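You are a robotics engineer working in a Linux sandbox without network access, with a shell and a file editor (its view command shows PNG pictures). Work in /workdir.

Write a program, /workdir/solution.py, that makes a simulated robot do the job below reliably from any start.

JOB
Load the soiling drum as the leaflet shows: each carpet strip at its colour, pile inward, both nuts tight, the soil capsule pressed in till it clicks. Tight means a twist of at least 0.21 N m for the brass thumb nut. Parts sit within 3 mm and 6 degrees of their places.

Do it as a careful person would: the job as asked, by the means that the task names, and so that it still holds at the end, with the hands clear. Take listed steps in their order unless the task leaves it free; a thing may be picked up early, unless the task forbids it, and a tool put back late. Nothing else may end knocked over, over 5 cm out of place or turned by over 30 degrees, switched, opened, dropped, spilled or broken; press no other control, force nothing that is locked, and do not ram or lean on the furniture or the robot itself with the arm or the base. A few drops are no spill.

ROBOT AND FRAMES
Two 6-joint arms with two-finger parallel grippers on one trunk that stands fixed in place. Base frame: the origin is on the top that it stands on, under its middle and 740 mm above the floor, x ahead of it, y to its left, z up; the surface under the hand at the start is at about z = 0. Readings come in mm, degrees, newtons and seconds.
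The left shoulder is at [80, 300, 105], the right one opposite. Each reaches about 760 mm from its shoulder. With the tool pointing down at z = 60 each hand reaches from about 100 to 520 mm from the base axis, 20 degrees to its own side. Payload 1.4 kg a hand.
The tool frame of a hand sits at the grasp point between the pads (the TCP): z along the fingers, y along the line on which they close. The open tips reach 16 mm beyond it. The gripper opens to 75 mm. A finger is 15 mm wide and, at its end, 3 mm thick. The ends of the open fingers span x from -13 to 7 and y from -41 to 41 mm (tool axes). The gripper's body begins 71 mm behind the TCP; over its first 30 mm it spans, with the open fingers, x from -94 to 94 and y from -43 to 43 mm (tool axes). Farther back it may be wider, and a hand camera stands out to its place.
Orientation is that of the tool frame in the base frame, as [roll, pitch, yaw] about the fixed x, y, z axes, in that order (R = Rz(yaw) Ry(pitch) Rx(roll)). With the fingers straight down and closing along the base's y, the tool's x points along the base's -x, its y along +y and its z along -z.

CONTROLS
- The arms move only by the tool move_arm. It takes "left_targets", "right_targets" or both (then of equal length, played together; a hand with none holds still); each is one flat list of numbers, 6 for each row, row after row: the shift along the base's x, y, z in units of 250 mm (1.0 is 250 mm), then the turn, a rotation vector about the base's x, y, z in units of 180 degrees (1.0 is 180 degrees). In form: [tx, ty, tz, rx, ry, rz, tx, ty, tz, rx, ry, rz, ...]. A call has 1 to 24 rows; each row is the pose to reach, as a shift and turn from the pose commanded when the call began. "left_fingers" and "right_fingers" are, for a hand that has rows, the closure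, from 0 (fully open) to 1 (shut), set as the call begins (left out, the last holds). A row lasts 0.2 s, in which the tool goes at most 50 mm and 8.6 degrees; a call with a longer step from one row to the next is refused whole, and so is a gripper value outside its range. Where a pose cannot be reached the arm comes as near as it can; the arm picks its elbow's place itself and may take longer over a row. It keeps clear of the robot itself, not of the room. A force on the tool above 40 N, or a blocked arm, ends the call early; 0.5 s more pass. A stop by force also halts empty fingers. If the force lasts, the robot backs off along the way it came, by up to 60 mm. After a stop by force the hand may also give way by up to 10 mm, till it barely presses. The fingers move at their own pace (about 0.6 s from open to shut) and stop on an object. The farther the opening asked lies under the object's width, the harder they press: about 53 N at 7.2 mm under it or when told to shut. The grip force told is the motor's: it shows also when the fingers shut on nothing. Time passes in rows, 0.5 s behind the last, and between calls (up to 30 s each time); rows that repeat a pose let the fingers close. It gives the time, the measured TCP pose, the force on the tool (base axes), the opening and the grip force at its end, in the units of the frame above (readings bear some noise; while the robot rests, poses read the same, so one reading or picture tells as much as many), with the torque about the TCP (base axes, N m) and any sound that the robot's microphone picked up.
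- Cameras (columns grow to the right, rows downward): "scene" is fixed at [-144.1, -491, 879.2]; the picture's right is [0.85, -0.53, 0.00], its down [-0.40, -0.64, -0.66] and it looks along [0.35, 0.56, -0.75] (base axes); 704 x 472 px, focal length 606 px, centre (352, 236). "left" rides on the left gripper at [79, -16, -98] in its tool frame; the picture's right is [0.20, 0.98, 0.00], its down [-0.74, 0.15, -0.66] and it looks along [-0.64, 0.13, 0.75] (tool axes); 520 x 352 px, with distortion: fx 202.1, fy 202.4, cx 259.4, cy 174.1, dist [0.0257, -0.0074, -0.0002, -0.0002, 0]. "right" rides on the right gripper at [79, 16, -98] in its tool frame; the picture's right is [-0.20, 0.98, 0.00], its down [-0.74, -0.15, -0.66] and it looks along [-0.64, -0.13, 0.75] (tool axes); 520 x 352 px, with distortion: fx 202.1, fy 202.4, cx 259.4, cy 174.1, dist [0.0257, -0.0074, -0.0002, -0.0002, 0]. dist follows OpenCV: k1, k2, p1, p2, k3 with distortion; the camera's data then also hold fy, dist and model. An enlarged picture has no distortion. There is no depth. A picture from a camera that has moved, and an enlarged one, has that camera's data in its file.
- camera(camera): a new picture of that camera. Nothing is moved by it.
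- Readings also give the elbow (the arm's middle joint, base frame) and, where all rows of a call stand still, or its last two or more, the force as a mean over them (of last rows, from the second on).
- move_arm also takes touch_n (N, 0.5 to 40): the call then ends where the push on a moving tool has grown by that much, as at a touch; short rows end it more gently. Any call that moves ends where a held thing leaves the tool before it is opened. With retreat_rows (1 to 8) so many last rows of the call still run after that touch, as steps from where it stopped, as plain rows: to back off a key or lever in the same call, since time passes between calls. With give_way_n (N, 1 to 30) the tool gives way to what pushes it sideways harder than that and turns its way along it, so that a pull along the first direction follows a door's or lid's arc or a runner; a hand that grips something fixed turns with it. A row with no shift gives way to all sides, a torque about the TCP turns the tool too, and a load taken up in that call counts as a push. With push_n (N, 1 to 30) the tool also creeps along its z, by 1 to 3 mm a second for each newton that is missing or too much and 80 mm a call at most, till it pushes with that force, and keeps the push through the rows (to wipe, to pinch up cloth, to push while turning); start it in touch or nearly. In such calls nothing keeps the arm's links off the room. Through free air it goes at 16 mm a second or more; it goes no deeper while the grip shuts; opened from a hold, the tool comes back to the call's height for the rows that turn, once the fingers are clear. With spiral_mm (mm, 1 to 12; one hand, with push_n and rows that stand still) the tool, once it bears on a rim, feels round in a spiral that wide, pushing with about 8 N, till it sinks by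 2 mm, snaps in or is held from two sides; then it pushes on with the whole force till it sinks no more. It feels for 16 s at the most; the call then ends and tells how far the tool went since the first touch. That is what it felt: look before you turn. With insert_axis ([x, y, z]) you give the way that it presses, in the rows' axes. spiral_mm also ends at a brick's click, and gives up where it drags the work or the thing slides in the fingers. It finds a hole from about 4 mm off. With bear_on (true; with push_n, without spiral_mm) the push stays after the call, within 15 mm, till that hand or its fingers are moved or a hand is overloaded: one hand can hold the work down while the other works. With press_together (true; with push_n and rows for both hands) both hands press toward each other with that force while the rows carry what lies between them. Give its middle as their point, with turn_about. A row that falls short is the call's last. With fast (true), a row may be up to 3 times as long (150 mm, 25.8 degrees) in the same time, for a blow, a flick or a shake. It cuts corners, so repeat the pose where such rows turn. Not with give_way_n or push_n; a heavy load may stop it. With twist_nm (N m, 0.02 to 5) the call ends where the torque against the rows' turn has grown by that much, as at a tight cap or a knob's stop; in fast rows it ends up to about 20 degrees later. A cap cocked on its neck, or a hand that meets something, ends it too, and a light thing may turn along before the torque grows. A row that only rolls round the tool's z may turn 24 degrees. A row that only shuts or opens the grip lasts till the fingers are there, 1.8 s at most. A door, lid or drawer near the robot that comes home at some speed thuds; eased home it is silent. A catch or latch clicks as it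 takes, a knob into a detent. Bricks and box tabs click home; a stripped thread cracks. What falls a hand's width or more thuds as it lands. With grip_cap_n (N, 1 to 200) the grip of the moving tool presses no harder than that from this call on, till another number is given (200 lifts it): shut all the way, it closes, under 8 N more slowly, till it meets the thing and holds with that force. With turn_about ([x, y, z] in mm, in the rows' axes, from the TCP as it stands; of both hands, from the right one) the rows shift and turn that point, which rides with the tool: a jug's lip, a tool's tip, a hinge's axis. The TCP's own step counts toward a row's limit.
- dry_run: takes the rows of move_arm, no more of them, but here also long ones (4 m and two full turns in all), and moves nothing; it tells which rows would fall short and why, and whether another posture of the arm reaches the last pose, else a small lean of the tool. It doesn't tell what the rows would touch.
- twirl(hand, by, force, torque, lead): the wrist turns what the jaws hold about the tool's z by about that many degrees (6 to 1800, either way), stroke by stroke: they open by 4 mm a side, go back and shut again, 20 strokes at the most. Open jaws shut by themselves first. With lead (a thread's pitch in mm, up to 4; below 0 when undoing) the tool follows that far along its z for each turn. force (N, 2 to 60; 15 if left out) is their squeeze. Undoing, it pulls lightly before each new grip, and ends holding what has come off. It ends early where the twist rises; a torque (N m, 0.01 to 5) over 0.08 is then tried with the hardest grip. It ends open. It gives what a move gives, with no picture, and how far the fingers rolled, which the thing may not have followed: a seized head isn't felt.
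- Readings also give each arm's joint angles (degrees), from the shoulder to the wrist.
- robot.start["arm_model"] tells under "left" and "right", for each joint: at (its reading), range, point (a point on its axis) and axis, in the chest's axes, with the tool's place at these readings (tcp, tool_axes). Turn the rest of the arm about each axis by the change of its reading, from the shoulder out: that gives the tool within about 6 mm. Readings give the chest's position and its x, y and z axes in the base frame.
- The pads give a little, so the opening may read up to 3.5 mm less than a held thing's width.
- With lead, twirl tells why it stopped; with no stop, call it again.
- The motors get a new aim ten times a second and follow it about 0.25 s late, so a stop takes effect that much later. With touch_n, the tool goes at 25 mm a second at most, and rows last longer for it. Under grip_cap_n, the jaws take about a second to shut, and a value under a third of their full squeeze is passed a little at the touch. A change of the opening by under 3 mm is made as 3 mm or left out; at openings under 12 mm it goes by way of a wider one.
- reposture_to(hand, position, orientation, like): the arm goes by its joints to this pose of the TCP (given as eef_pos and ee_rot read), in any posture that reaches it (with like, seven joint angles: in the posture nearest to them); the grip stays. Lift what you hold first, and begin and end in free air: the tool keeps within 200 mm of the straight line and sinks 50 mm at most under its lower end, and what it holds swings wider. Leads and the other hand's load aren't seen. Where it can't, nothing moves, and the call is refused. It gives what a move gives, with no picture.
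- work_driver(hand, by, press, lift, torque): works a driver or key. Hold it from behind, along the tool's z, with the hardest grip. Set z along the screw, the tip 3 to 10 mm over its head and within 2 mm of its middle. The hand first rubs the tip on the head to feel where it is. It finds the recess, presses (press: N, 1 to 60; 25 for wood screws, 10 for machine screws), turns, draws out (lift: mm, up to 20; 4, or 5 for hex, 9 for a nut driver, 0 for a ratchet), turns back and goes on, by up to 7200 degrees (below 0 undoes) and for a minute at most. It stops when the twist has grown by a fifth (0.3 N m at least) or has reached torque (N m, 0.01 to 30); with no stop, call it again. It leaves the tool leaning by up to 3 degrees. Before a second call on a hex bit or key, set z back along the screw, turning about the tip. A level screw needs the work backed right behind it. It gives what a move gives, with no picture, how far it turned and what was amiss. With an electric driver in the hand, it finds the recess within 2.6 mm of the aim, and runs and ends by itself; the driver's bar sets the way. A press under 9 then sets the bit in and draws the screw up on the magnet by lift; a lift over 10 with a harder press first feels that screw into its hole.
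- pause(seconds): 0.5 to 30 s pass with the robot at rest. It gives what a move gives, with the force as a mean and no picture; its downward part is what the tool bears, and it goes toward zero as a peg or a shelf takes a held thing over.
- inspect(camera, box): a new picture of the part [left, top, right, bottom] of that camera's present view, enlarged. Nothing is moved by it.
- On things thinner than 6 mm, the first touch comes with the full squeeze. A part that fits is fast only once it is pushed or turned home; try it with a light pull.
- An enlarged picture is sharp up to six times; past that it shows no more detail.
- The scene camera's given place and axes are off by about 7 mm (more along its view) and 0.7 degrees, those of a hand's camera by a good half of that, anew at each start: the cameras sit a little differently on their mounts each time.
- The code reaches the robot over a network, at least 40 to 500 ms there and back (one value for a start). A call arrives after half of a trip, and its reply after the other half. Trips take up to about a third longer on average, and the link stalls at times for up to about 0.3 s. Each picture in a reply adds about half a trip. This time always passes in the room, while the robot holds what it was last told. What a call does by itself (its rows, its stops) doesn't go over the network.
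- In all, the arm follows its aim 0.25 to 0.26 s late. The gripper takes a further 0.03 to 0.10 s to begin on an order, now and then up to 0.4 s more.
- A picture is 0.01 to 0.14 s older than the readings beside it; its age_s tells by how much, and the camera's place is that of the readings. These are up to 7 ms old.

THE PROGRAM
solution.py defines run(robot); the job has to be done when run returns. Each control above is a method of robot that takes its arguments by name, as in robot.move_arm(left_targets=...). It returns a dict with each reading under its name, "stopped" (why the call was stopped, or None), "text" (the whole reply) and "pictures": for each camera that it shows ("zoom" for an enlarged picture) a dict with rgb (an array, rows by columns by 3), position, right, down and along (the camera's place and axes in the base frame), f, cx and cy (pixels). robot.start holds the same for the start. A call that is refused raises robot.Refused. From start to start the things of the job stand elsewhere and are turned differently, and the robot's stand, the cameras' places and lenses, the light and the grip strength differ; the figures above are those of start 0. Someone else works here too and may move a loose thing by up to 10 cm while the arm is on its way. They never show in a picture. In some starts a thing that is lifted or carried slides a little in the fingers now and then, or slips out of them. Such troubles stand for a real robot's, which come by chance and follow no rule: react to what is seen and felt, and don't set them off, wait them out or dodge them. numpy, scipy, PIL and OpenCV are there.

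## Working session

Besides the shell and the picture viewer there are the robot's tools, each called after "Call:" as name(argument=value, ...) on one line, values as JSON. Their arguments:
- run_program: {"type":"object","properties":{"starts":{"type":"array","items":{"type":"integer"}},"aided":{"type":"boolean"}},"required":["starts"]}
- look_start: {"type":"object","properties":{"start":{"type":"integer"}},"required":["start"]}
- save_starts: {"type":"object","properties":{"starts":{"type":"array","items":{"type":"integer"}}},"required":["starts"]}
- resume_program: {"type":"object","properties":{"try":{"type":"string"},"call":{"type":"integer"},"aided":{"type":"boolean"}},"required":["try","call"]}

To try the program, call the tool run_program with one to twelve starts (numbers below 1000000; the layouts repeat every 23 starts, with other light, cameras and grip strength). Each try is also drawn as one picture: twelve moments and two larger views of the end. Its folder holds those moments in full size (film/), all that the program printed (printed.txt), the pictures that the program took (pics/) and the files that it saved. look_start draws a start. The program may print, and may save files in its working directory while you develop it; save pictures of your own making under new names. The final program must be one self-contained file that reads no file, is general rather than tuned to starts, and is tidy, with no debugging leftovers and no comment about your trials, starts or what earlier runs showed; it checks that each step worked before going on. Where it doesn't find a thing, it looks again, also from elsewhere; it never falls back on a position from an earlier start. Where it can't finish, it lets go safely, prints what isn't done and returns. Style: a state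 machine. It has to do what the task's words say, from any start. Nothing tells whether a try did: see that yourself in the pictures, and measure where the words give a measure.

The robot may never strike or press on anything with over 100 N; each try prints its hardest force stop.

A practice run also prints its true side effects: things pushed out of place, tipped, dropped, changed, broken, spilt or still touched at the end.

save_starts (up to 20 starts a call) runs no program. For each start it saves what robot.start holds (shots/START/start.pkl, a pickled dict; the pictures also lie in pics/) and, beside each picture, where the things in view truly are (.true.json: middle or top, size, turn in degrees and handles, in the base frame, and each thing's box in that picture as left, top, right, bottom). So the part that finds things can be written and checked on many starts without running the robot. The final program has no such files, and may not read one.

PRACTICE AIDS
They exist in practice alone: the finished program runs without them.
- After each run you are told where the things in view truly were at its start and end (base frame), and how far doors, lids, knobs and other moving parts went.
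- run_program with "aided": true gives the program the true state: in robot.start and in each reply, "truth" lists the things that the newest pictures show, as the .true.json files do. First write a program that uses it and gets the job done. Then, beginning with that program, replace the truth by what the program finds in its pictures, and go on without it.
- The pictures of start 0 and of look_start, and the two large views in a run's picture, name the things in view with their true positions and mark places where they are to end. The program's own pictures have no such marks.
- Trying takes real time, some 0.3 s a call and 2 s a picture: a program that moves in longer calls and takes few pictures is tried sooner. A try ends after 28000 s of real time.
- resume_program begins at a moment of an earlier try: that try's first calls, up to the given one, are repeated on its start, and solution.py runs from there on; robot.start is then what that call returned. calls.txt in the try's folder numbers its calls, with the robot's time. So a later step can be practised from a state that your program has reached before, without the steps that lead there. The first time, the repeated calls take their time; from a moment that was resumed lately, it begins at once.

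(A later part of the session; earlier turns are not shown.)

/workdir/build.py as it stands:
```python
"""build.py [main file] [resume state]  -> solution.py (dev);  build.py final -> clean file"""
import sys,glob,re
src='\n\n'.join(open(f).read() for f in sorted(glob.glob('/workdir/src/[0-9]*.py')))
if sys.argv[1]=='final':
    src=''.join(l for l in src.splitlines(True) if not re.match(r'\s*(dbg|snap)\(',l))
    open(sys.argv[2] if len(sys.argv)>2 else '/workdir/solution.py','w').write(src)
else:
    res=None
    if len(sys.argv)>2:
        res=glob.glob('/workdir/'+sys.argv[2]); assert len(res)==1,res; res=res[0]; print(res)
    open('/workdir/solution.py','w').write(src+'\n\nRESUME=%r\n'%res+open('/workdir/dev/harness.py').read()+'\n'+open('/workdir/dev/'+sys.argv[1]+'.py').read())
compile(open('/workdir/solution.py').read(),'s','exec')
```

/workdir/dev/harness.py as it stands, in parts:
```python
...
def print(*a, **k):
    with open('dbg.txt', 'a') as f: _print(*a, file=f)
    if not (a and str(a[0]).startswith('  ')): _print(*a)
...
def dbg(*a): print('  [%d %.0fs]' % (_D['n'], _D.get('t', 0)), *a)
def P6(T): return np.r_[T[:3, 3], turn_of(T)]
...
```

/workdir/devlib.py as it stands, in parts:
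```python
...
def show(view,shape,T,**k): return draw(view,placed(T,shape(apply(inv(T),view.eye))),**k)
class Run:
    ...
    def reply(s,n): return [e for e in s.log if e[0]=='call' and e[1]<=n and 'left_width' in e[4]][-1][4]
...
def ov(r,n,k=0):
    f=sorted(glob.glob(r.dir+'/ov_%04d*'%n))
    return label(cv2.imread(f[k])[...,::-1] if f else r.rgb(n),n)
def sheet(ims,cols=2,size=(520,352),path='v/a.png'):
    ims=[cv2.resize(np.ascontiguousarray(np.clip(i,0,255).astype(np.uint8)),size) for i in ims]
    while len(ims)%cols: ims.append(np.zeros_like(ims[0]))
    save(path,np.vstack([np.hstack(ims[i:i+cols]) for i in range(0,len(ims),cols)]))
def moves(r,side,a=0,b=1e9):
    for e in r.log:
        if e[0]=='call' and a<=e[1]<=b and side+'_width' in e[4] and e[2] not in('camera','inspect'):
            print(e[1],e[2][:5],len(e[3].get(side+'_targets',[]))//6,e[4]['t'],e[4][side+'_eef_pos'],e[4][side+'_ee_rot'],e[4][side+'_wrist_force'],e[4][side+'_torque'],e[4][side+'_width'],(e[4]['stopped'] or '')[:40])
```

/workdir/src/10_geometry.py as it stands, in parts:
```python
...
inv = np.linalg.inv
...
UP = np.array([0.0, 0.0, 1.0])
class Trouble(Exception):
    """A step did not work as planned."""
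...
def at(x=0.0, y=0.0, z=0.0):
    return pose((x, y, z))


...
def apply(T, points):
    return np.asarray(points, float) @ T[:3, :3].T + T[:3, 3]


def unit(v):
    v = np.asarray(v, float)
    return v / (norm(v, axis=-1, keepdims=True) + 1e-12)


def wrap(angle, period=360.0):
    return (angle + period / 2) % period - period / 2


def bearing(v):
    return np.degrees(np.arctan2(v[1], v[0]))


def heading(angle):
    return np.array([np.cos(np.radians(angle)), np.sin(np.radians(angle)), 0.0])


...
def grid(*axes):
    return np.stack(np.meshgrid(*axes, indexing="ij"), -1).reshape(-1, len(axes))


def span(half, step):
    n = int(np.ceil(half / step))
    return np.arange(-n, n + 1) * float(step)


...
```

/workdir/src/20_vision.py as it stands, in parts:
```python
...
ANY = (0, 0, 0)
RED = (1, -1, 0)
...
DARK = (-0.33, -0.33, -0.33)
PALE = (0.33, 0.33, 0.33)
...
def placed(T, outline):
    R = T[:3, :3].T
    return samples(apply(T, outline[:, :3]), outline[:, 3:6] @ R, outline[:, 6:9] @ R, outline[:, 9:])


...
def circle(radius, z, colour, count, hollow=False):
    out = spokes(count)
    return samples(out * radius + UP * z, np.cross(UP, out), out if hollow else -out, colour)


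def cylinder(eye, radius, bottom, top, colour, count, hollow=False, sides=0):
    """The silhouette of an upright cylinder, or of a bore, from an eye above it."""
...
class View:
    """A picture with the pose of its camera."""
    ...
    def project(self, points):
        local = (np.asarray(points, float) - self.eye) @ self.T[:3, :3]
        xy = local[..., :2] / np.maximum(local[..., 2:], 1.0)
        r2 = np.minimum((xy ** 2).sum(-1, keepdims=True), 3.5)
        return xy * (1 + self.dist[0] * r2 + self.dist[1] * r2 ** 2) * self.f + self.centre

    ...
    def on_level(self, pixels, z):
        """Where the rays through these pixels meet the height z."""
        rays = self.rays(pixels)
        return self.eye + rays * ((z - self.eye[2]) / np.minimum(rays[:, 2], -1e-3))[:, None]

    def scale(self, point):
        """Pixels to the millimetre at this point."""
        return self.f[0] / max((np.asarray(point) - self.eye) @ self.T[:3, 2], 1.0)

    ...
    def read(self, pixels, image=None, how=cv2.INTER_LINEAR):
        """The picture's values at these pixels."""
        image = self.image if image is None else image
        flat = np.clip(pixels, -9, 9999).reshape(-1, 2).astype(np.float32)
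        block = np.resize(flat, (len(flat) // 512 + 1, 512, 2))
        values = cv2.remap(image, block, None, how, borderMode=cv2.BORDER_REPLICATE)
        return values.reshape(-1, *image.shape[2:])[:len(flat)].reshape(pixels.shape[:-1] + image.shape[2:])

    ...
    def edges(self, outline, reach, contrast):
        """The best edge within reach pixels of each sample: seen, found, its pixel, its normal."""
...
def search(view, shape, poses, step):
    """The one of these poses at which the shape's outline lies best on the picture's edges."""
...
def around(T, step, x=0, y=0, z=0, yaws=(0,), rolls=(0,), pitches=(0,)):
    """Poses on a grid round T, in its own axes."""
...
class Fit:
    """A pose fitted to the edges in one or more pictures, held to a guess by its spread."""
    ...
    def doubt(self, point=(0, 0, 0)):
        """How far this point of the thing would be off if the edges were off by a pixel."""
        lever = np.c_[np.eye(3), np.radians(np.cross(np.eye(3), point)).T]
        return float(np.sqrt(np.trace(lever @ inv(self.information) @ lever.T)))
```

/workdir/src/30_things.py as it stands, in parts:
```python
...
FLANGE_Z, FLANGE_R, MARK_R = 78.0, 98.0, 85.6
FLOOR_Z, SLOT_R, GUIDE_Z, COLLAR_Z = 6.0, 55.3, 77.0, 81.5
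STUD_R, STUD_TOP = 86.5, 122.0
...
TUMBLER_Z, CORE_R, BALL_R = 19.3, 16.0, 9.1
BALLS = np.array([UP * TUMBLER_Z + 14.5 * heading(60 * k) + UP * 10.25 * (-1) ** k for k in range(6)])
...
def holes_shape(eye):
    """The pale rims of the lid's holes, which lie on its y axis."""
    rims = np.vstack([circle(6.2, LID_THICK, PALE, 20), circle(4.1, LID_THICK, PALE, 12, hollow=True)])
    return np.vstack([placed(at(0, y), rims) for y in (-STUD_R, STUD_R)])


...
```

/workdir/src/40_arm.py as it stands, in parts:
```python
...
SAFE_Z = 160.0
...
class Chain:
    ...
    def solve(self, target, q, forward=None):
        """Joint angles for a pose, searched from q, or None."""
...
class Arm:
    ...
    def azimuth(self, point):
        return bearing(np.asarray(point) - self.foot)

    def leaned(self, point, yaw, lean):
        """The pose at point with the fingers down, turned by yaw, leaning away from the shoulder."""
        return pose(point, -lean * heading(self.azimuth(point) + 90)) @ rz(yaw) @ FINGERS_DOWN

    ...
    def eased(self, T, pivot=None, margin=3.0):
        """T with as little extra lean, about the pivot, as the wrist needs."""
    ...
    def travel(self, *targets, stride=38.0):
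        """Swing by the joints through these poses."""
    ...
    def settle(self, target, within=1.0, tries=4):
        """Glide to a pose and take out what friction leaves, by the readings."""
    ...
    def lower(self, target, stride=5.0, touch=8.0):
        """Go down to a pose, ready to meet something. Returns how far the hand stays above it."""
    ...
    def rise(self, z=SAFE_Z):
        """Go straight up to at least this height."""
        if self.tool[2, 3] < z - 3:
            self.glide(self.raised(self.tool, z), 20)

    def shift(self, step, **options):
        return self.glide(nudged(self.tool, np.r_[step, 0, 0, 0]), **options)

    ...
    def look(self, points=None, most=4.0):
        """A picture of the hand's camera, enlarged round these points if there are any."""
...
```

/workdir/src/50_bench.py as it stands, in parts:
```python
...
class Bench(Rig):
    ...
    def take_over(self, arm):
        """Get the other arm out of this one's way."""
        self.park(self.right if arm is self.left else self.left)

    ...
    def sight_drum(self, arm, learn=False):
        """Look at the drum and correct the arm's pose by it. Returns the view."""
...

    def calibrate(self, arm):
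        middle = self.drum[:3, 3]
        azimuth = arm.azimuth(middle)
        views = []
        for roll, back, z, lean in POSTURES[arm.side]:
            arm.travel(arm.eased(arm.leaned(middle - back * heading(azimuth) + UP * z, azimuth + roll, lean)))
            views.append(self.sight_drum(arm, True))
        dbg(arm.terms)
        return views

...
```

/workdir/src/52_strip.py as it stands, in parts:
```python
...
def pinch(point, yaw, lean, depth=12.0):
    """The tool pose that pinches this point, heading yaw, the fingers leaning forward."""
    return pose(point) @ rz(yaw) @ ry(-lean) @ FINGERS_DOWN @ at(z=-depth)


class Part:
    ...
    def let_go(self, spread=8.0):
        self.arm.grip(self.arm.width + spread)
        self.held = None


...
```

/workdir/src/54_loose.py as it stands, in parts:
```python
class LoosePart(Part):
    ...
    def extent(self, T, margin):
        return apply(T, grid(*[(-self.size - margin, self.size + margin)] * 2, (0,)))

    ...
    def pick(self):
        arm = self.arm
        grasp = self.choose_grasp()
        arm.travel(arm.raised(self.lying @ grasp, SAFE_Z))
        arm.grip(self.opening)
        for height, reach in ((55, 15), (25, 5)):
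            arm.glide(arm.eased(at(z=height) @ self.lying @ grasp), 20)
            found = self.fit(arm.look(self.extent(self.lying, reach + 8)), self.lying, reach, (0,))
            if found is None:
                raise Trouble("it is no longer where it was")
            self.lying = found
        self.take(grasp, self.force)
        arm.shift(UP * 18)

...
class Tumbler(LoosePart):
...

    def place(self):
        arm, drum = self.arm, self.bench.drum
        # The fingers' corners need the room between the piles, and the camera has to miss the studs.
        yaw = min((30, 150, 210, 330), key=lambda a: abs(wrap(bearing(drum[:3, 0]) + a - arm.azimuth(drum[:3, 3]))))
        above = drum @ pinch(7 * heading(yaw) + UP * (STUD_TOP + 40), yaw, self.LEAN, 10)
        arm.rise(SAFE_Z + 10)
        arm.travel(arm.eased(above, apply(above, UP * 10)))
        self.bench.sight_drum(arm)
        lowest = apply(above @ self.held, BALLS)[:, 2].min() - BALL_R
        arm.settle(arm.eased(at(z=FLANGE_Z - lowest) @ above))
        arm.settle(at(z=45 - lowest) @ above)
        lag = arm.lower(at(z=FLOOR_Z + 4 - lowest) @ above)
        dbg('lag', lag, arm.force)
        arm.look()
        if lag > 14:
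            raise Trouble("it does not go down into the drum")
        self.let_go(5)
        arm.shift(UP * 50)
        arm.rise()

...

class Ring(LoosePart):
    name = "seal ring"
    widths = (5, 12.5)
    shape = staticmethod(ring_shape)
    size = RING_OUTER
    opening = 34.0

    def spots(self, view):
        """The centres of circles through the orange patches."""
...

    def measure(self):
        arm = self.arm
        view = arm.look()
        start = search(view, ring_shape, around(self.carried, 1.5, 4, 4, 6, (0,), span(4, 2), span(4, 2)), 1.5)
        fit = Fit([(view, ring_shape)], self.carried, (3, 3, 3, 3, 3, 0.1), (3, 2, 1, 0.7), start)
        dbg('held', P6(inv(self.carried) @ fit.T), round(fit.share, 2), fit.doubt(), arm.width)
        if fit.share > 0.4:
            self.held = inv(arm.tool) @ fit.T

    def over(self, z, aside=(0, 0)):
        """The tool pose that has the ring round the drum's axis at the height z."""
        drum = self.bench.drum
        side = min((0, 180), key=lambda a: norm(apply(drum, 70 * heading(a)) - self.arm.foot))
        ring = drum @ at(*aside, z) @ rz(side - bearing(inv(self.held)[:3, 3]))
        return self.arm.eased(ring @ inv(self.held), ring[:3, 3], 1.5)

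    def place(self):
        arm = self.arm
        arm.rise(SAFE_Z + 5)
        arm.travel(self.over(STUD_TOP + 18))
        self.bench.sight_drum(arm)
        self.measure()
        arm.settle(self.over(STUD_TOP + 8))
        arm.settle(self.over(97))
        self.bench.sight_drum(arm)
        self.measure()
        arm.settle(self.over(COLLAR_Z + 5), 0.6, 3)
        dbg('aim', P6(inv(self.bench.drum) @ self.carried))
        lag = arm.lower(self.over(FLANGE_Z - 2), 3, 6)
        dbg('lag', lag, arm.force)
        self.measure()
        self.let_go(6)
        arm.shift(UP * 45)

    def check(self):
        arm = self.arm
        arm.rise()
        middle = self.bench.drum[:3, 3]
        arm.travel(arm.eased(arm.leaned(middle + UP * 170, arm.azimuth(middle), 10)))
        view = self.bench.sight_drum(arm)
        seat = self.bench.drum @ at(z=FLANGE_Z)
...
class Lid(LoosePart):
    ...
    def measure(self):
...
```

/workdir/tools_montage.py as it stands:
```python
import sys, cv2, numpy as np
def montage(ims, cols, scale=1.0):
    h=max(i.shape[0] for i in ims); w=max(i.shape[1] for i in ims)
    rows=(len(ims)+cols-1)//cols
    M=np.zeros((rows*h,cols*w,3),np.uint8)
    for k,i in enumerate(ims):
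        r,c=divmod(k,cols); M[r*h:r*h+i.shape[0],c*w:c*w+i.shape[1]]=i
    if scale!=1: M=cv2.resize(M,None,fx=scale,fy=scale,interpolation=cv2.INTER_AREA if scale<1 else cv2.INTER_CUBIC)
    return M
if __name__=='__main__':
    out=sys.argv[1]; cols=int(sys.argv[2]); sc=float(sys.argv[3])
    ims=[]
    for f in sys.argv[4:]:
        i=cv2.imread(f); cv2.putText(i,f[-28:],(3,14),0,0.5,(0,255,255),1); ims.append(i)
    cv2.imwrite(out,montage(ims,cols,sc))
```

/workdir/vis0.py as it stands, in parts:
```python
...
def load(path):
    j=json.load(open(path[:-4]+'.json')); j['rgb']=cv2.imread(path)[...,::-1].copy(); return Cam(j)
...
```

View /workdir/v/a.png

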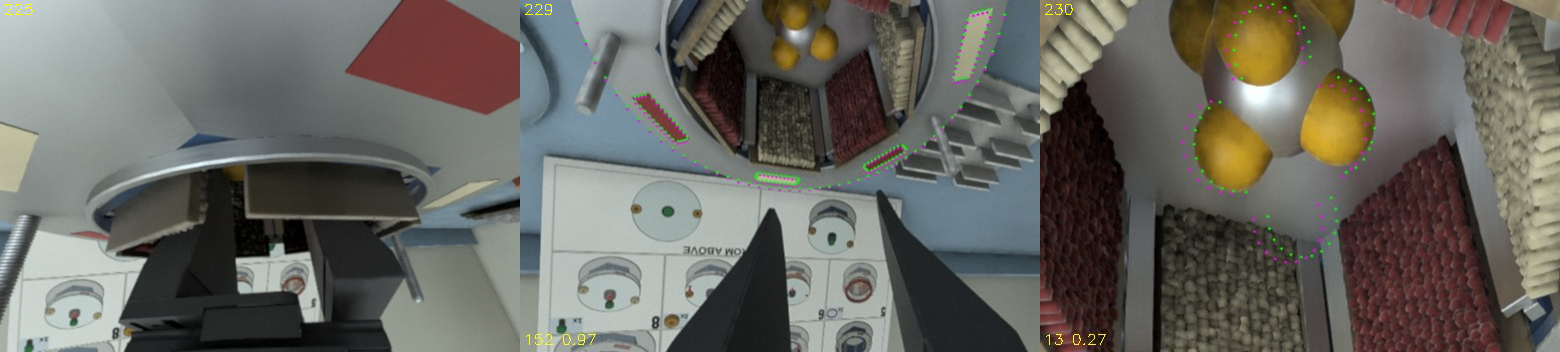

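```bash
cd /workdir && python3 - <<'E'
p='src/54_loose.py'; s=open(p).read()
a=s.index("    def place(self):\n        arm, drum = self.arm, self.bench.drum\n        # The fingers' corners")
b=s.index("class Ring(")
s=s[:a]+'''    def measure(self):
        """See how the tumbler sits in the fingers."""
        view = self.arm.look(apply(self.carried, grid((-35, 35), (-35, 35), (0, 40))))
        start = search(view, tumbler_shape, around(self.carried, 1.5, 3, 3, 3, (0,), span(8, 4), span(8, 4)), 1.5)
        fit = Fit([(view, tumbler_shape)], self.carried, (2, 2, 2, 6, 6, 4), (3, 2, 1, 0.7), start)
        dbg('held', P6(inv(self.carried) @ fit.T), round(fit.share, 2), fit.doubt(), self.arm.width)
        if fit.share > 0.5:
            self.held = inv(self.arm.tool) @ fit.T

    def over(self, z):
        """The tool pose that has the tumbler on the drum's axis with its lowest point at the height z."""
        arm, drum = self.arm, self.bench.drum
        # The fingers' corners need the room between the piles, and the camera has to miss the studs.
        yaw = min((30, 150, 210, 330), key=lambda a: abs(wrap(bearing(drum[:3, 0]) + a - arm.azimuth(drum[:3, 3]))))
        tool = pinch((0, 0, 0), yaw, self.LEAN, 0)
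        balls = apply(tool @ self.held, BALLS)
        middle = balls.mean(0)
        return arm.eased(drum @ at(-middle[0], -middle[1], z + BALL_R - balls[:, 2].min()) @ tool, apply(drum, UP * z))

    def place(self):
        arm = self.arm
        arm.rise(SAFE_Z + 10)
        arm.travel(self.over(STUD_TOP + 10))
        self.bench.sight_drum(arm)
        self.measure()
        arm.settle(self.over(FLANGE_Z), 1.5, 2)
        arm.lower(self.over(25))
        arm.settle(self.over(FLOOR_Z + 8), 0.8, 3)
        lag = arm.lower(self.over(FLOOR_Z), 3)
        dbg('lag', lag, arm.force, P6(inv(self.bench.drum) @ self.carried))
        if lag > 10:
            raise Trouble("it does not go down into the drum")
        self.let_go(4.5)
        arm.shift(UP * 50)

    def check(self):
        self.bench.overview()
        guess = self.bench.drum @ at(z=FLOOR_Z)
        found = self.fit(self.bench.left.look(self.extent(guess, 20)), guess, 18, self.yaws)
        return found is not None


'''+s[b:]
s=s.replace('''        arm = self.arm
        arm.rise()
        middle = self.bench.drum[:3, 3]
        arm.travel(arm.eased(arm.leaned(middle + UP * 170, arm.azimuth(middle), 10)))
        view = self.bench.sight_drum(arm)
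''','''        view = self.bench.overview()
''')
s=s.replace('''        arm = self.arm
        arm.rise()
        self.bench.sight_drum(arm)
        return True''','''        view = self.bench.overview()
        return True''')
open(p,'w').write(s)
p='src/50_bench.py'; s=open(p).read()
s=s.replace('''    def calibrate(self, arm):''','''    def overview(self, roll=0):
        """Look down into the drum with the left hand. Returns the view."""
        arm, middle = self.left, self.drum[:3, 3]
        self.take_over(arm)
        arm.rise()
        yaw = arm.azimuth(middle) + roll
        arm.travel(arm.eased(arm.leaned(middle + 25 * heading(yaw) + UP * SAFE_Z, yaw, 0)))
        return self.sight_drum(arm)

    def calibrate(self, arm):''')
open(p,'w').write(s)
E
python3 build.py all 'runs/011_start2/state_0216_place*'
```

```text
/workdir/runs/011_start2/state_0216_place.pkl
```

Call:
resume_program(try="011_start2", call=216)

```text
start 2: the program ran to its end; ended at 518 s after 95 calls; force stops 0; side effects: none; picture: runs/013_start2/film.png
truly, at the start (base frame, mm): cream carpet strip middle [312.0, 285.0, 48.0], turned -90.0 degrees; red carpet strip middle [312.0, 375.0, 48.0], turned -90.0 degrees; cream carpet strip middle [358.0, 285.0, 48.0], turned -90.0 degrees; red carpet strip middle [358.0, 375.0, 48.0], turned -90.0 degrees; cream carpet strip middle [404.0, 285.0, 48.0], turned -90.0 degrees; red carpet strip middle [404.0, 375.0, 48.0], turned -90.0 degrees; studded tumbler middle [121.0, -130.0, 19.0], turned -123.0 degrees; orange seal ring middle [265.0, 565.0, 8.0], turned -104.0 degrees; clear drum lid middle [367.0, -151.0, 17.0], turned -89.0 degrees; brass thumb nut middle [157.0, 48.0, 10.0], turned -60.0 degrees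; brass thumb nut middle [207.0, -136.0, 10.0], turned -109.0 degrees; soil capsule middle [240.0, 440.0, 34.0], turned -90.0 degrees; notebook middle [575.0, -370.0, 7.0], turned -86.0 degrees; soiling drum middle [295.0, 110.0, 61.0], turned -90.0 degrees; leaflet middle [585.0, 111.0, 133.0], turned -90.0 degrees
truly, at the end (base frame, mm): cream carpet strip middle [269.0, 66.0, 49.0], turned 150.0 degrees; red carpet strip middle [244.0, 111.0, 49.0], turned 90.0 degrees; cream carpet strip middle [270.0, 154.0, 49.0], turned 30.0 degrees; red carpet strip middle [321.0, 66.0, 49.0], turned -150.0 degrees; cream carpet strip middle [346.0, 110.0, 49.0], turned -90.0 degrees; red carpet strip middle [320.0, 154.0, 49.0], turned -30.0 degrees; studded tumbler middle [296.0, 113.0, 25.0], turned -135.0 degrees; orange seal ring middle [296.0, 110.0, 86.0], turned 170.0 degrees; clear drum lid middle [367.0, -151.0, 17.0], turned -89.0 degrees; brass thumb nut middle [157.0, 48.0, 10.0], turned -60.0 degrees; brass thumb nut middle [207.0, -136.0, 10.0], turned -109.0 degrees; soil capsule middle [240.0, 440.0, 34.0], turned -90.0 degrees; soiling drum middle [295.0, 110.0, 61.0], turned -90.0 degrees; notebook middle [575.0, -370.0, 7.0], turned -86.0 degrees; leaflet middle [585.0, 111.0, 133.0], turned -90.0 degrees
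lid, find: it is not found
real 243 s cpu 4 s calls 311 robot 518 s
```

```bash
cd /workdir && cat runs/013_start2/dbg.txt | cut -c1-170
```

```text
  [216 0s] == place tumbler
  [219 389s] drum right [ 1.09 -0.05  1.06  0.14  0.07 -0.06] 129 0.82 0.35
  [220 389s] held [-0.19 -1.11 -0.67 -0.77  0.31  0.13] 0.92 0.4007473889132197 42.0
  [227 401s] lag 5.982428211848394 [-0.9  0.1  1.4] [  1.02   1.18  12.21  -0.29   0.32 -29.97]
  [229 405s] == check tumbler
  [233 413s] drum left [ 0.24  0.3   0.41 -0.01 -0.02  0.04] 148 0.92 0.27
  [234 413s] fit tumbler [294.07  99.75   3.14   0.26   0.25 -31.71] [ 1.97  1.69 -2.86] 45 0.82
  [234 413s] == find seal ring
  [240 421s] fit seal ring [276.09 552.83   1.43   0.73  -0.37   0.06] [-8.34 -5.53  1.43] 43 0.5
  [245 429s] fit seal ring [276.1  554.18   1.87   0.42   0.2   -3.07] [-1.44 -2.57  1.87] 64 0.53
  [250 436s] fit seal ring [276.91 552.84   1.15   0.65  -0.54  -0.41] [-12.49  -8.72   1.15] 52 0.5
  [253 439s] fit seal ring [276.41 552.75   1.93   0.26   0.15  -2.58] [-0.99 -2.44  1.93] 70 0.58
  [253 439s] == pick seal ring
  [257 446s] fit seal ring [276.41 553.65   2.75   0.47  -0.01  -2.62] [-0.04  0.89  0.82] 77 0.64
  [259 448s] fit seal ring [276.86 554.     3.82   0.59  -0.08  -2.79] [0.43 0.37 1.06] 76 0.63
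  [262 453s] take seal ring 8.4 [-0.12 -0.78 -1.66 -0.22  0.2  -0.08]
  [263 454s] == place seal ring
  [266 460s] drum left [ 1.24  1.28  0.46  0.   -0.01  0.16] 175 0.77 0.2
  [267 460s] held [-0.08 -0.34  0.07  0.29 -0.3  -0.  ] 0.52 0.48226025122829097 8.4
  [272 466s] drum left [-0.62 -1.05  0.02 -0.09 -0.02 -0.21] 154 0.66 0.18
  [273 466s] held [ 0.05  0.04 -0.35 -0.09  0.04  0.  ] 0.52 0.4707985401418264 8.4
  [276 471s] aim [  0.29   0.21  86.22  -0.12  -0.12 -87.  ]
  [277 472s] lag 2.298366018907984 [ 0.6 -0.2  0.3]
  [278 472s] held [ 0.05 -0.04 -0.24 -0.05 -0.02 -0.  ] 0.51 0.5046026916171343 8.4
  [280 477s] == check seal ring
  [283 480s] drum left [-0.44  0.01 -0.09  0.07  0.08 -0.04] 85 0.53 0.39
  [283 480s] check [0.42 0.05 0.37 0.17 0.03 0.  ] 0.6022727272727273
  [283 480s] == find lid
lid, find: it is not found
  [310 515s] == recover lid
  [310 515s] == stop lid
real 243 s cpu 4 s calls 311 robot 518 s
```

```bash
cd /workdir && cat > t6.py <<'E'
from devlib import *
r=Run('013_start2')
print(sorted(r.files))
sheet([ov(r,n) for n in (234,257,267,273,278,283)]+[ov(r,n) for n in sorted(r.files) if n>283][:6],3)
moves(r,'right',220,229)
E
rm -f v/a.png; python3 t6.py
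```

```text
[219, 220, 233, 234, 237, 239, 240, 242, 244, 245, 247, 249, 250, 252, 253, 257, 259, 266, 267, 272, 273, 278, 283, 287, 288, 290, 291, 293, 294, 296, 298, 299, 300, 302, 304, 306, 307, 308, 310]
221 move_ 5 391.6 [294.1, 116.3, 119.7] [177.4, 23.3, -152.2] [-0.3, 2.0, -1.0] [0.02, -0.01, -0.02] 42.0 
222 move_ 2 392.8 [295.6, 117.2, 123.7] [176.9, 23.8, -152.4] [-0.8, 1.0, -2.3] [-0.01, 0.03, 0.0] 42.0 
223 move_ 12 396.0 [295.7, 119.5, 75.3] [176.6, 24.3, -152.5] [0.3, 0.5, -0.5] [-0.02, -0.04, -0.01] 42.0 
224 move_ 2 397.1 [293.7, 119.3, 63.2] [176.2, 24.0, -152.5] [-1.4, -3.2, -1.9] [-0.01, 0.01, 0.0] 42.0 
225 move_ 2 398.2 [294.1, 119.6, 63.5] [176.2, 24.1, -152.5] [-0.2, 0.3, -1.1] [0.03, -0.02, 0.01] 42.0 
226 move_ 2 399.4 [294.3, 120.0, 63.0] [176.6, 24.1, -152.4] [0.8, -1.2, -2.2] [0.02, 0.01, 0.0] 42.0 
227 move_ 5 401.1 [294.6, 121.9, 59.9] [176.4, 24.4, -152.4] [-0.9, 0.1, 1.4] [0.22, -0.04, 0.0] 42.0 
228 move_ 5 403.1 [294.4, 122.7, 61.9] [175.9, 24.8, -152.1] [0.4, -0.5, 0.9] [0.02, 0.01, -0.02] 46.1 
229 move_ 5 404.8 [296.2, 123.6, 108.0] [175.6, 25.2, -152.3] [0.6, -1.3, -0.6] [0.03, 0.0, 0.0] 46.1 
```

View /workdir/v/a.png

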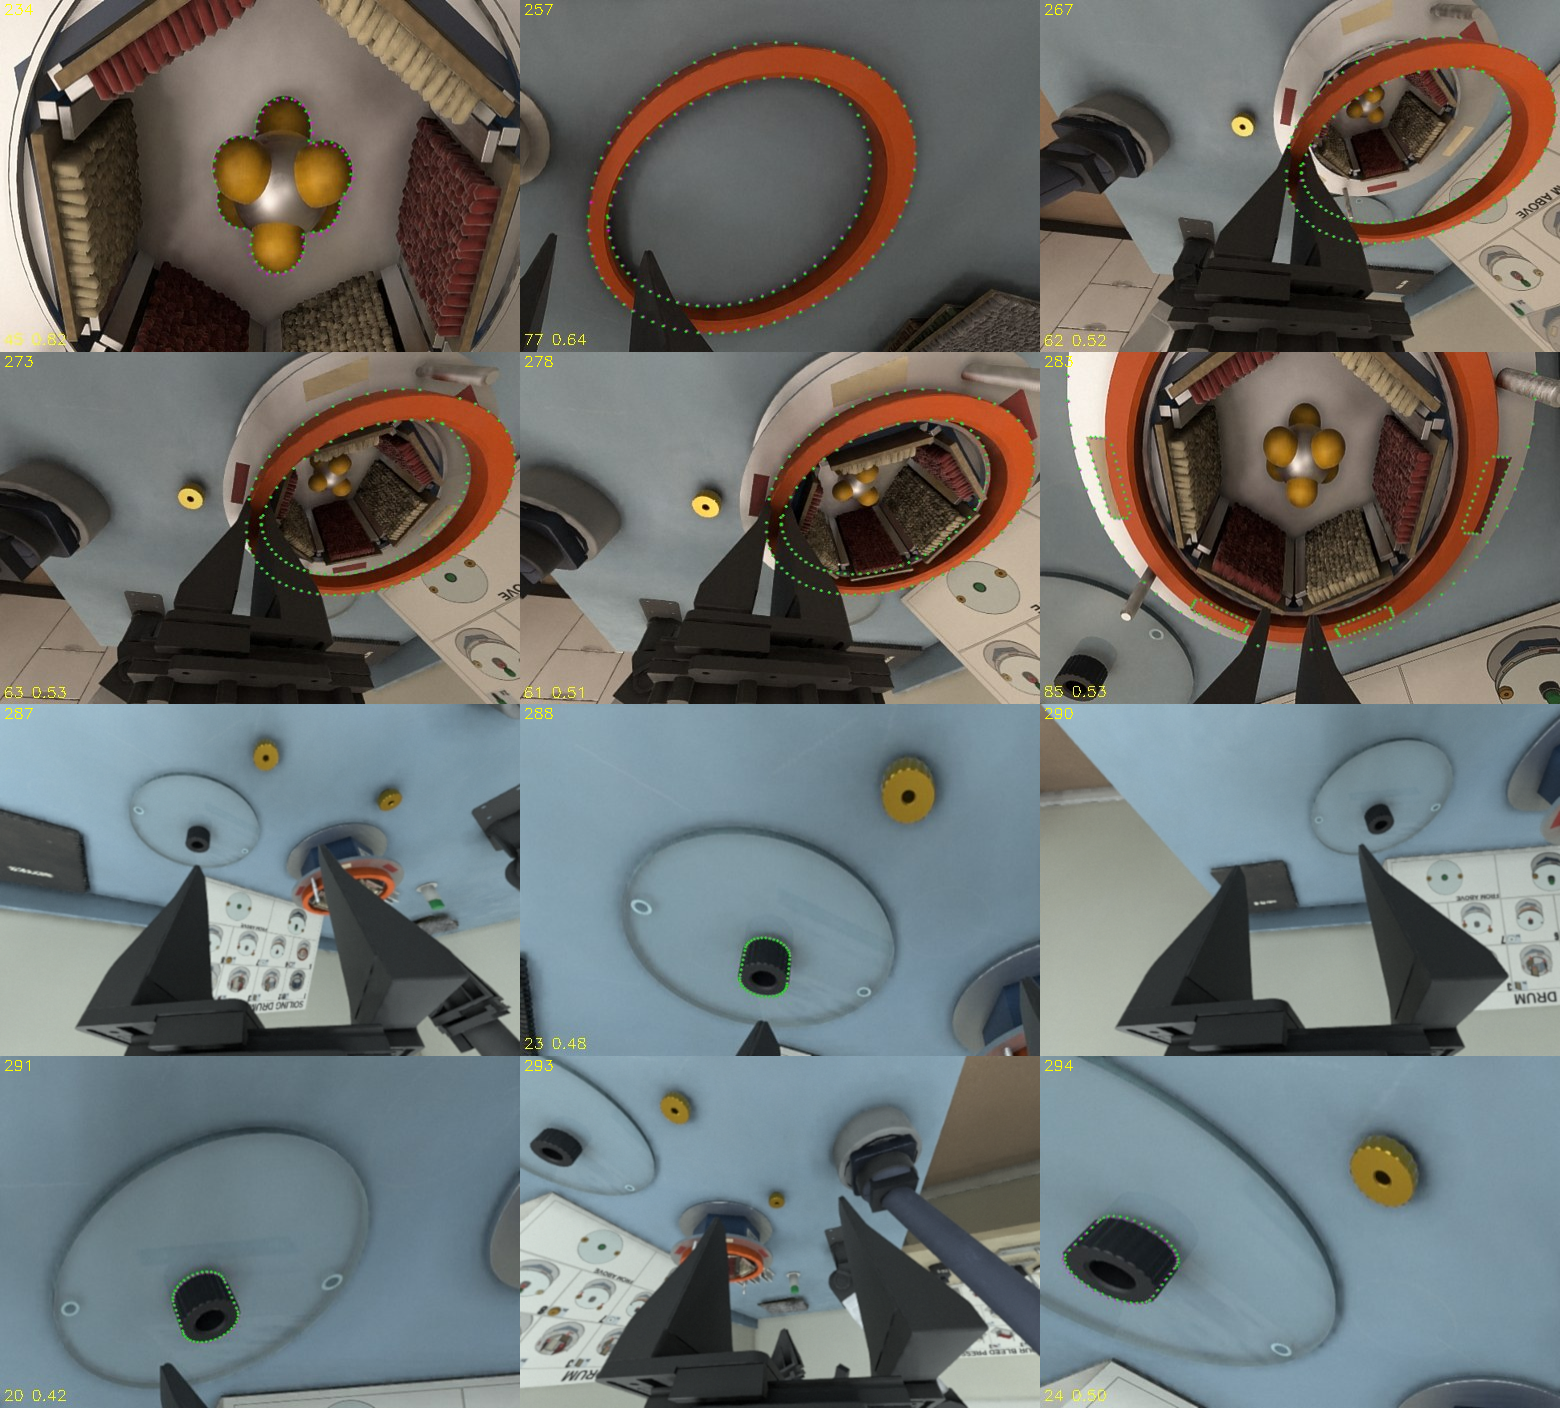

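```bash
cd /workdir && cat t5.py | head -40
```

```text
from devlib import *
from scipy.optimize import minimize
L=pickle.load(open('runs/006_start1/log.pkl','rb'))
def fitdims(v,mk,p0,T,z_fixed=True,reach=(4,2,1,.6),spread=(10,10,.1,2,2,30)):
    p=np.array(p0,float)
    for r in reach:
        for it in range(2):
            f=Fit([(v,mk(p))],T,spread,(r,)); T=f.T
            eye=apply(inv(T),v.eye); o=mk(p)(eye)
            seen,found,px,nm=v.edges(placed(T,o),max(1.5,r*v.scale(T[:3,3])),8)
            def res(q): 
                TT=T@at(q[-2],q[-1])
                return np.r_[((v.project(apply(TT,mk(q[:-2])(eye)[found,:3]))-px[found])*nm[found]).sum(1),(q[:-2]-p0)*.05]
            q=least_squares(res,np.r_[p,0,0],loss='cauchy',f_scale=1).x; p=q[:-2]; T=T@at(q[-2],q[-1])
    print(p,P6(T),f.share); return show(v,mk(p),T,sc=1)
ims=[]
v=View(L[16][4])
def tumb(p):
    def shape(eye):
        parts=[]
        for k in range(6):
            m=p[0]*(0.8165*heading(60*k)+UP*0.5774*(1-2*(k%2)))+UP*19
            parts.append(ball(eye,m,p[1],YELLOW,24))
        return np.vstack(parts)
    return shape
c=v.on_level([285,180],19)[0]
T=search(v,tumb([19,9]),around(at(c[0],c[1]),2,10,10,0,span(60,5)),2)
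ims.append(fitdims(v,tumb,[19,9],T))
v=View(L[20][4]); c=v.on_level([276,197],20)[0]
ims.append(fitdims(v,lambda p:lambda e:np.vstack([cylinder(e,p[0],20-p[3],20,YELLOW,60),circle(p[1],19,DARK,24),circle(p[2],20,ANY,24)]),[13.8,3.2,4.2,20],at(c[0],c[1]),reach=(1,.6,.4)))
v=View(L[24][4]); c=v.on_level([266,220],34)[0]
ims.append(fitdims(v,lambda p:lambda e:np.vstack([cylinder(e,p[0],p[2],34,DARK,60,sides=8),circle(p[1],32.5,DARK,24),circle(p[3],34,ANY,24)]),[16,8.5,5,10],at(c[0],c[1]),reach=(2,1,.6,.4)))
v=View(L[25][4]); c=v.on_level([262,211],5)[0]
ims.append(fitdims(v,lambda p:lambda e:np.vstack([circle(p[0],5,PALE,30),circle(p[1],5,PALE,24,True)]),[6.5,4.3],at(c[0],c[1]),reach=(1,.6,.4)))
v=View(L[31][4]); c=v.on_level([290,231],64)[0]
ims.append(fitdims(v,lambda p:lambda e:cylinder(e,p[0],p[1],63,GREEN,60),[13,50],at(c[0],c[1]),reach=(2,1,.6)))
r=Run('007_start2'); v=r.view(46); c=v.on_level([300,143],16)[0]
ims.append(fitdims(v,lambda p:lambda e:np.vstack([cylinder(e,p[0],0,p[2],RED,90),cylinder(e,p[1],0,p[2],RED,90,True)]),[78.5,68.5,16],at(c[0],c[1]),reach=(6,4,2,1),spread=(10,10,.1,.3,.3,1)))
r=Run('009_start2'); ims+= [ov(r,35),ov(r,61),ov(r,139)]
save('v/a.png',montage(ims,3,1))
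```

```bash
cd /workdir && cat >> devlib.py <<'E'
def fitdims(vs,mk,p0,T,reach=(4,2,1,.6,.4),spread=(10,10,.1,.3,.3,30),each=True,prior=.05):
    """each view gets its own xy shift; dims are shared"""
    p=np.array(p0,float); n=len(p); Ts=[T]*len(vs) if not isinstance(T,list) else list(T)
    for r in reach:
        for it in range(2):
            D=[]
            for i,v in enumerate(vs):
                f=Fit([(v,mk(p))],Ts[i],spread,(r,),contrast=5); Ts[i]=f.T
                eye=apply(inv(f.T),v.eye)
                D.append((eye,)+v.edges(placed(f.T,mk(p)(eye)),max(1.5,r*v.scale(f.T[:3,3])),5)+(f.share,))
            def res(q):
                return np.concatenate([((v.project(apply(Ts[i]@at(*q[n+2*i:n+2*i+2]),mk(q[:n])(d[0])[d[2],:3]))-d[3][d[2]])*d[4][d[2]]).sum(1) for i,(v,d) in enumerate(zip(vs,D))]+[(q[:n]-p0)*prior])
            q=least_squares(res,np.r_[p,np.zeros(2*len(vs))],loss='cauchy',f_scale=1).x; p=q[:n]; Ts=[Ts[i]@at(*q[n+2*i:n+2*i+2]) for i in range(len(vs))]
    print(p,[round(d[5],2) for d in D]); [print('   ',P6(t)) for t in Ts]
    return [show(v,mk(p),t,sc=1) for v,t in zip(vs,Ts)]
def fits(r,n): return [e for e in r.log if e[0]=='fit' and n in e[2]]
E
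cat > t6.py <<'E'
from devlib import *
r=Run('013_start2')
ring=lambda p:lambda e:np.vstack([cylinder(e,p[0],0,p[2],RED,90),cylinder(e,p[1],0,p[2],RED,90,True)])
D=fits(r,283)[0][3]
v=r.view(283); v.T=D@inv(fits(r,283)[0][4])@v.T
ims=fitdims([v,r.view(278),r.view(273)],ring,[78.5,71,16],[D@at(z=78),fits(r,278)[-1][4],fits(r,273)[-1][4]],spread=(5,5,.5,1,1,1))
ims2=fitdims([r.view(n) for n in (253,257,259)],ring,[78.5,71,16],at(276,553,0),spread=(5,5,.1,1,1,1))
knob=lambda p:lambda e:cylinder(e,p[0],p[1],p[2],DARK,60,sides=8)
ns=(288,291,294,299,300)
ims3=fitdims([r.view(n) for n in ns],knob,[17,5,34],[at(*fits(r,n)[0][4][:2,3]) for n in ns],reach=(2,1,.6,.4))
sheet(ims[:2]+ims2[1:2]+ims3[:3],3)
E
rm -f v/a.png; python3 t6.py
```

```text
[79.59 69.24 13.98] [np.float64(0.52), np.float64(0.58), np.float64(0.77)]
    [293.15  97.75  78.1    0.21  -0.02  -1.94]
    [293.16  96.89  78.74  -0.08  -0.66 -88.98]
    [294.04  98.06  96.96   0.27   0.03 -88.96]
[80.34 69.96 13.98] [np.float64(0.94), np.float64(0.87), np.float64(0.61)]
    [277.78 555.36  -0.41   0.51   0.16   0.01]
    [278.26 555.35   0.82   0.92  -0.15   0.04]
    [278.82 556.46   0.94   1.84   0.02   0.16]
[18.49  3.79 28.65] [np.float64(1.0), np.float64(1.0), np.float64(0.74), np.float64(0.16), np.float64(1.0)]
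    [ 361.16 -165.6    -0.01   -0.15   -0.09   24.27]
    [ 361.22 -166.97   -0.01   -0.3    -0.1    35.33]
    [ 360.82 -165.65   -0.     -0.03   -0.16   20.12]
    [ 28.89 -15.58  -0.    -0.02  -0.01   0.62]
    [ 361.22 -166.03    0.01   -0.07   -0.24   -1.61]
```

View /workdir/v/a.png

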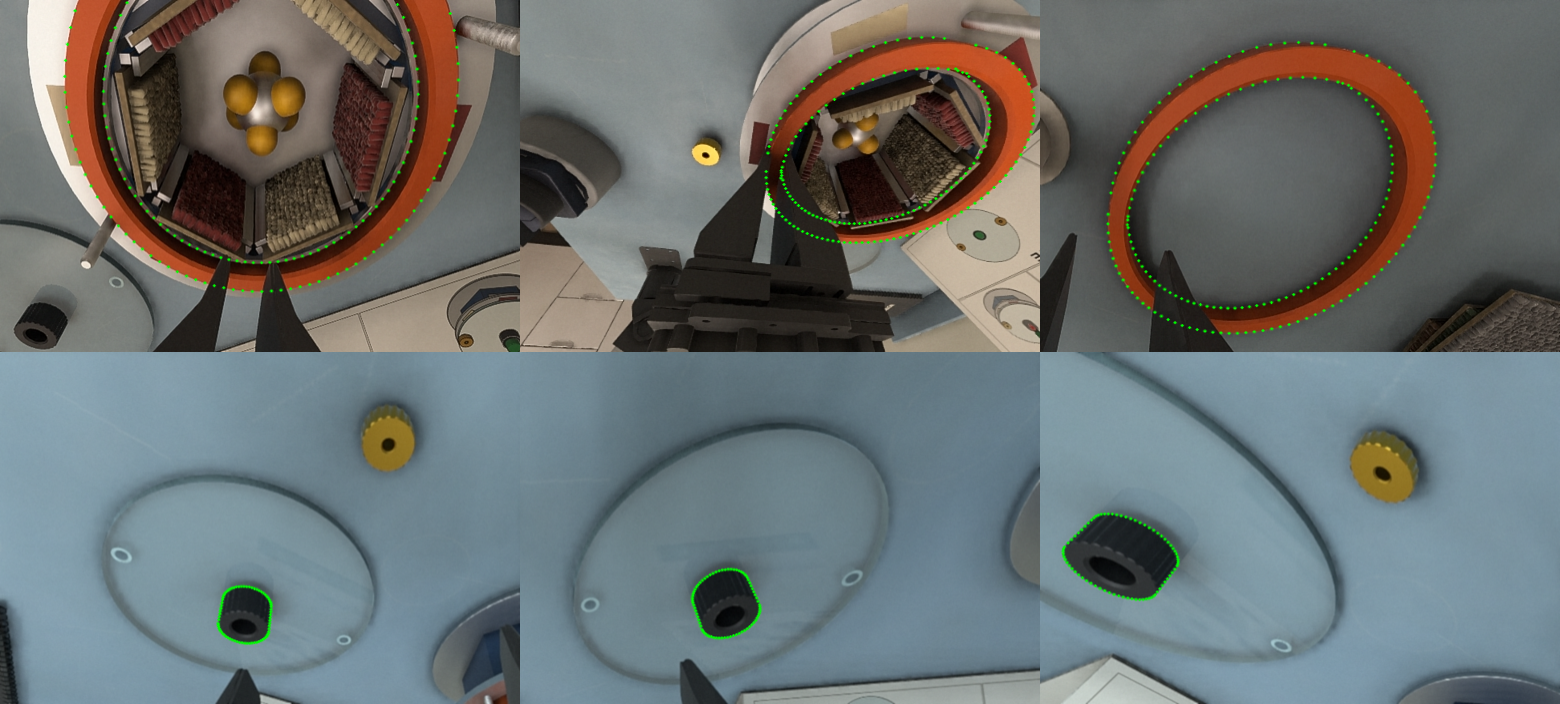

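```bash
cd /workdir && cat > t6.py <<'E'
from devlib import *
r=Run('013_start2')
ns=(288,291,294,300); vs=[r.view(n) for n in ns]
knob=lambda e:cylinder(e,18.5,9,34,DARK,60,sides=8)
f=Fit([(v,knob) for v in vs],at(361,-166,-5),(10,10,10,.01,.01,.01),(3,2,1,.6)); print(P6(f.T),f.share)
T=search(vs[0],holes_shape,around(at(*f.T[:2,3]),1,3,3,4,span(90,1)),1)
f=Fit([(v,holes_shape) for v in vs],T,(10,10,10,.01,.01,5),(3,2,1,.6),contrast=4); print(P6(f.T),f.share)
for R,z in ((98,5),(98,0),(97,5),(96,5),(99,5),(100,5)):
  g=Fit([(v,lambda e:circle(R,z,ANY,90)) for v in vs],f.T,(10,10,10,.01,.01,5),(3,2,1,.6),contrast=4); print(R,z,P6(g.T),g.share)
ims=[show(v,lambda e:np.vstack([holes_shape(e),circle(98,5,ANY,60),circle(98,0,ANY,60)]),f.T,sc=2) for v in vs[:3]]
L=pickle.load(open('runs/006_start1/log.pkl','rb'))
sheet(ims[1:]+[View(L[24][4]).image,View(L[25][4]).image],2,(780,528))
E
rm -f v/a.png; python3 t6.py
```

```text
[ 362.31 -165.53   -6.36   -0.     -0.     -0.  ] 0.8519736842105263
[ 366.73 -168.77   -3.06   -0.     -0.     -3.04] 0.5223214285714286
98 5 [ 364.61 -168.45   -3.86    0.     -0.     -2.98] 0.43962848297213625
98 0 [ 365.35 -169.23   -0.86   -0.     -0.     -3.74] 0.3560371517027864
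97 5 [ 365.55 -168.55   -3.7     0.     -0.     -3.09] 0.39197530864197533
96 5 [ 364.69 -169.21   -2.56    0.     -0.     -4.23] 0.345679012345679
99 5 [ 365.6  -168.13   -4.98    0.     -0.     -1.55] 0.4845679012345679
100 5 [ 365.93 -168.49   -3.68   -0.     -0.     -3.03] 0.26625386996904027
```

View /workdir/v/a.png

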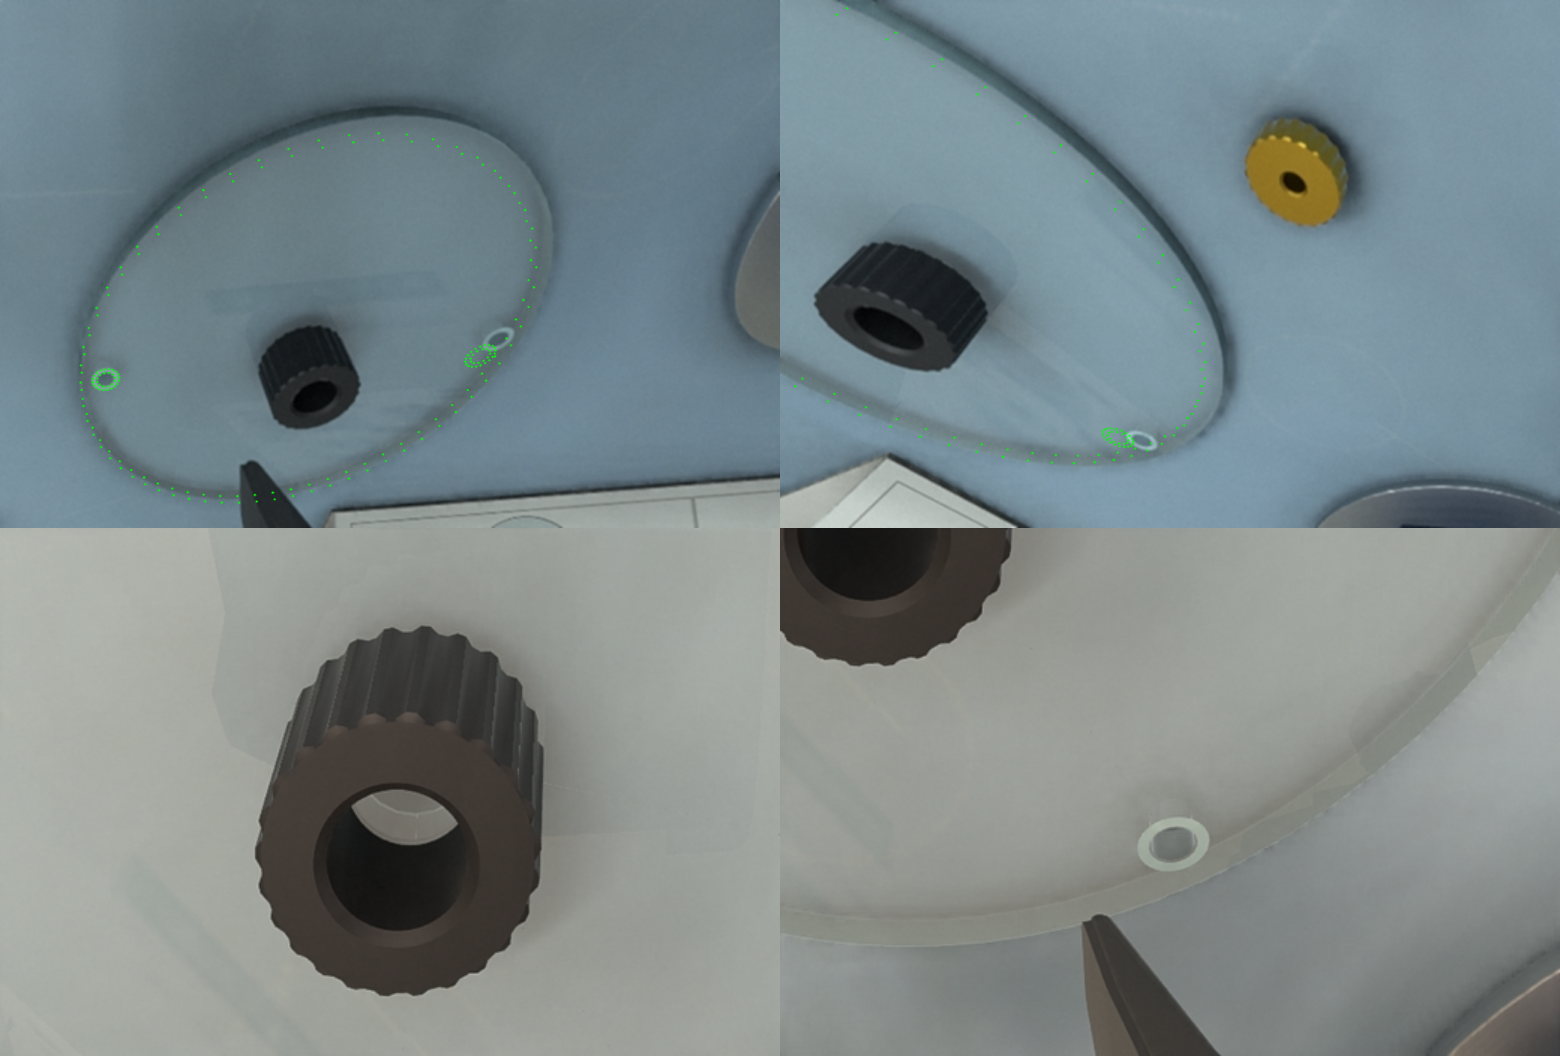

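```bash
cd /workdir && cat > t6.py <<'E'
from devlib import *
r=Run('013_start2')
ns=(288,291,294,300,307,308); vs=[r.view(n) for n in ns]
one=lambda e:np.vstack([circle(6.2,0,PALE,30),circle(4.1,0,PALE,20,True)])
H=[]
for px in ((71,253),(332,226)):
    c=vs[1].on_level(px,5)[0]
    for v in vs:
        T=search(v,one,around(at(*c),1,12,12),1); f=Fit([(v,one)],T,(10,10,.01,.01,.01,.01),(2,1,.6),contrast=4)
        print(v.n,v.eye,f.T[:3,3],round(f.share,2))
        if f.share>.8: H.append((px,v.eye,unit(f.T[:3,3]-v.eye)))
    A=sum(np.eye(3)-np.outer(d,d) for p,e,d in H if p==px); b=sum((np.eye(3)-np.outer(d,d))@e for p,e,d in H if p==px)
    print('tri',np.linalg.solve(A,b))
for n in (287,290,293): print(n,r.reply(n)['right_eef_pos'],r.view(n).eye)
import json
print(json.load(open(glob.glob('shots/2/pics/*scene.true.json')[0])))
E
python3 t6.py | cut -c1-1500 | sed 's/{.name.: .[a-z]* carpet[^}]*}, //g'
```

```text
Traceback (most recent call last):
  File "/workdir/t6.py", line 10, in <module>
    print(v.n,v.eye,f.T[:3,3],round(f.share,2))
          ^^^
AttributeError: 'View' object has no attribute 'n'
```

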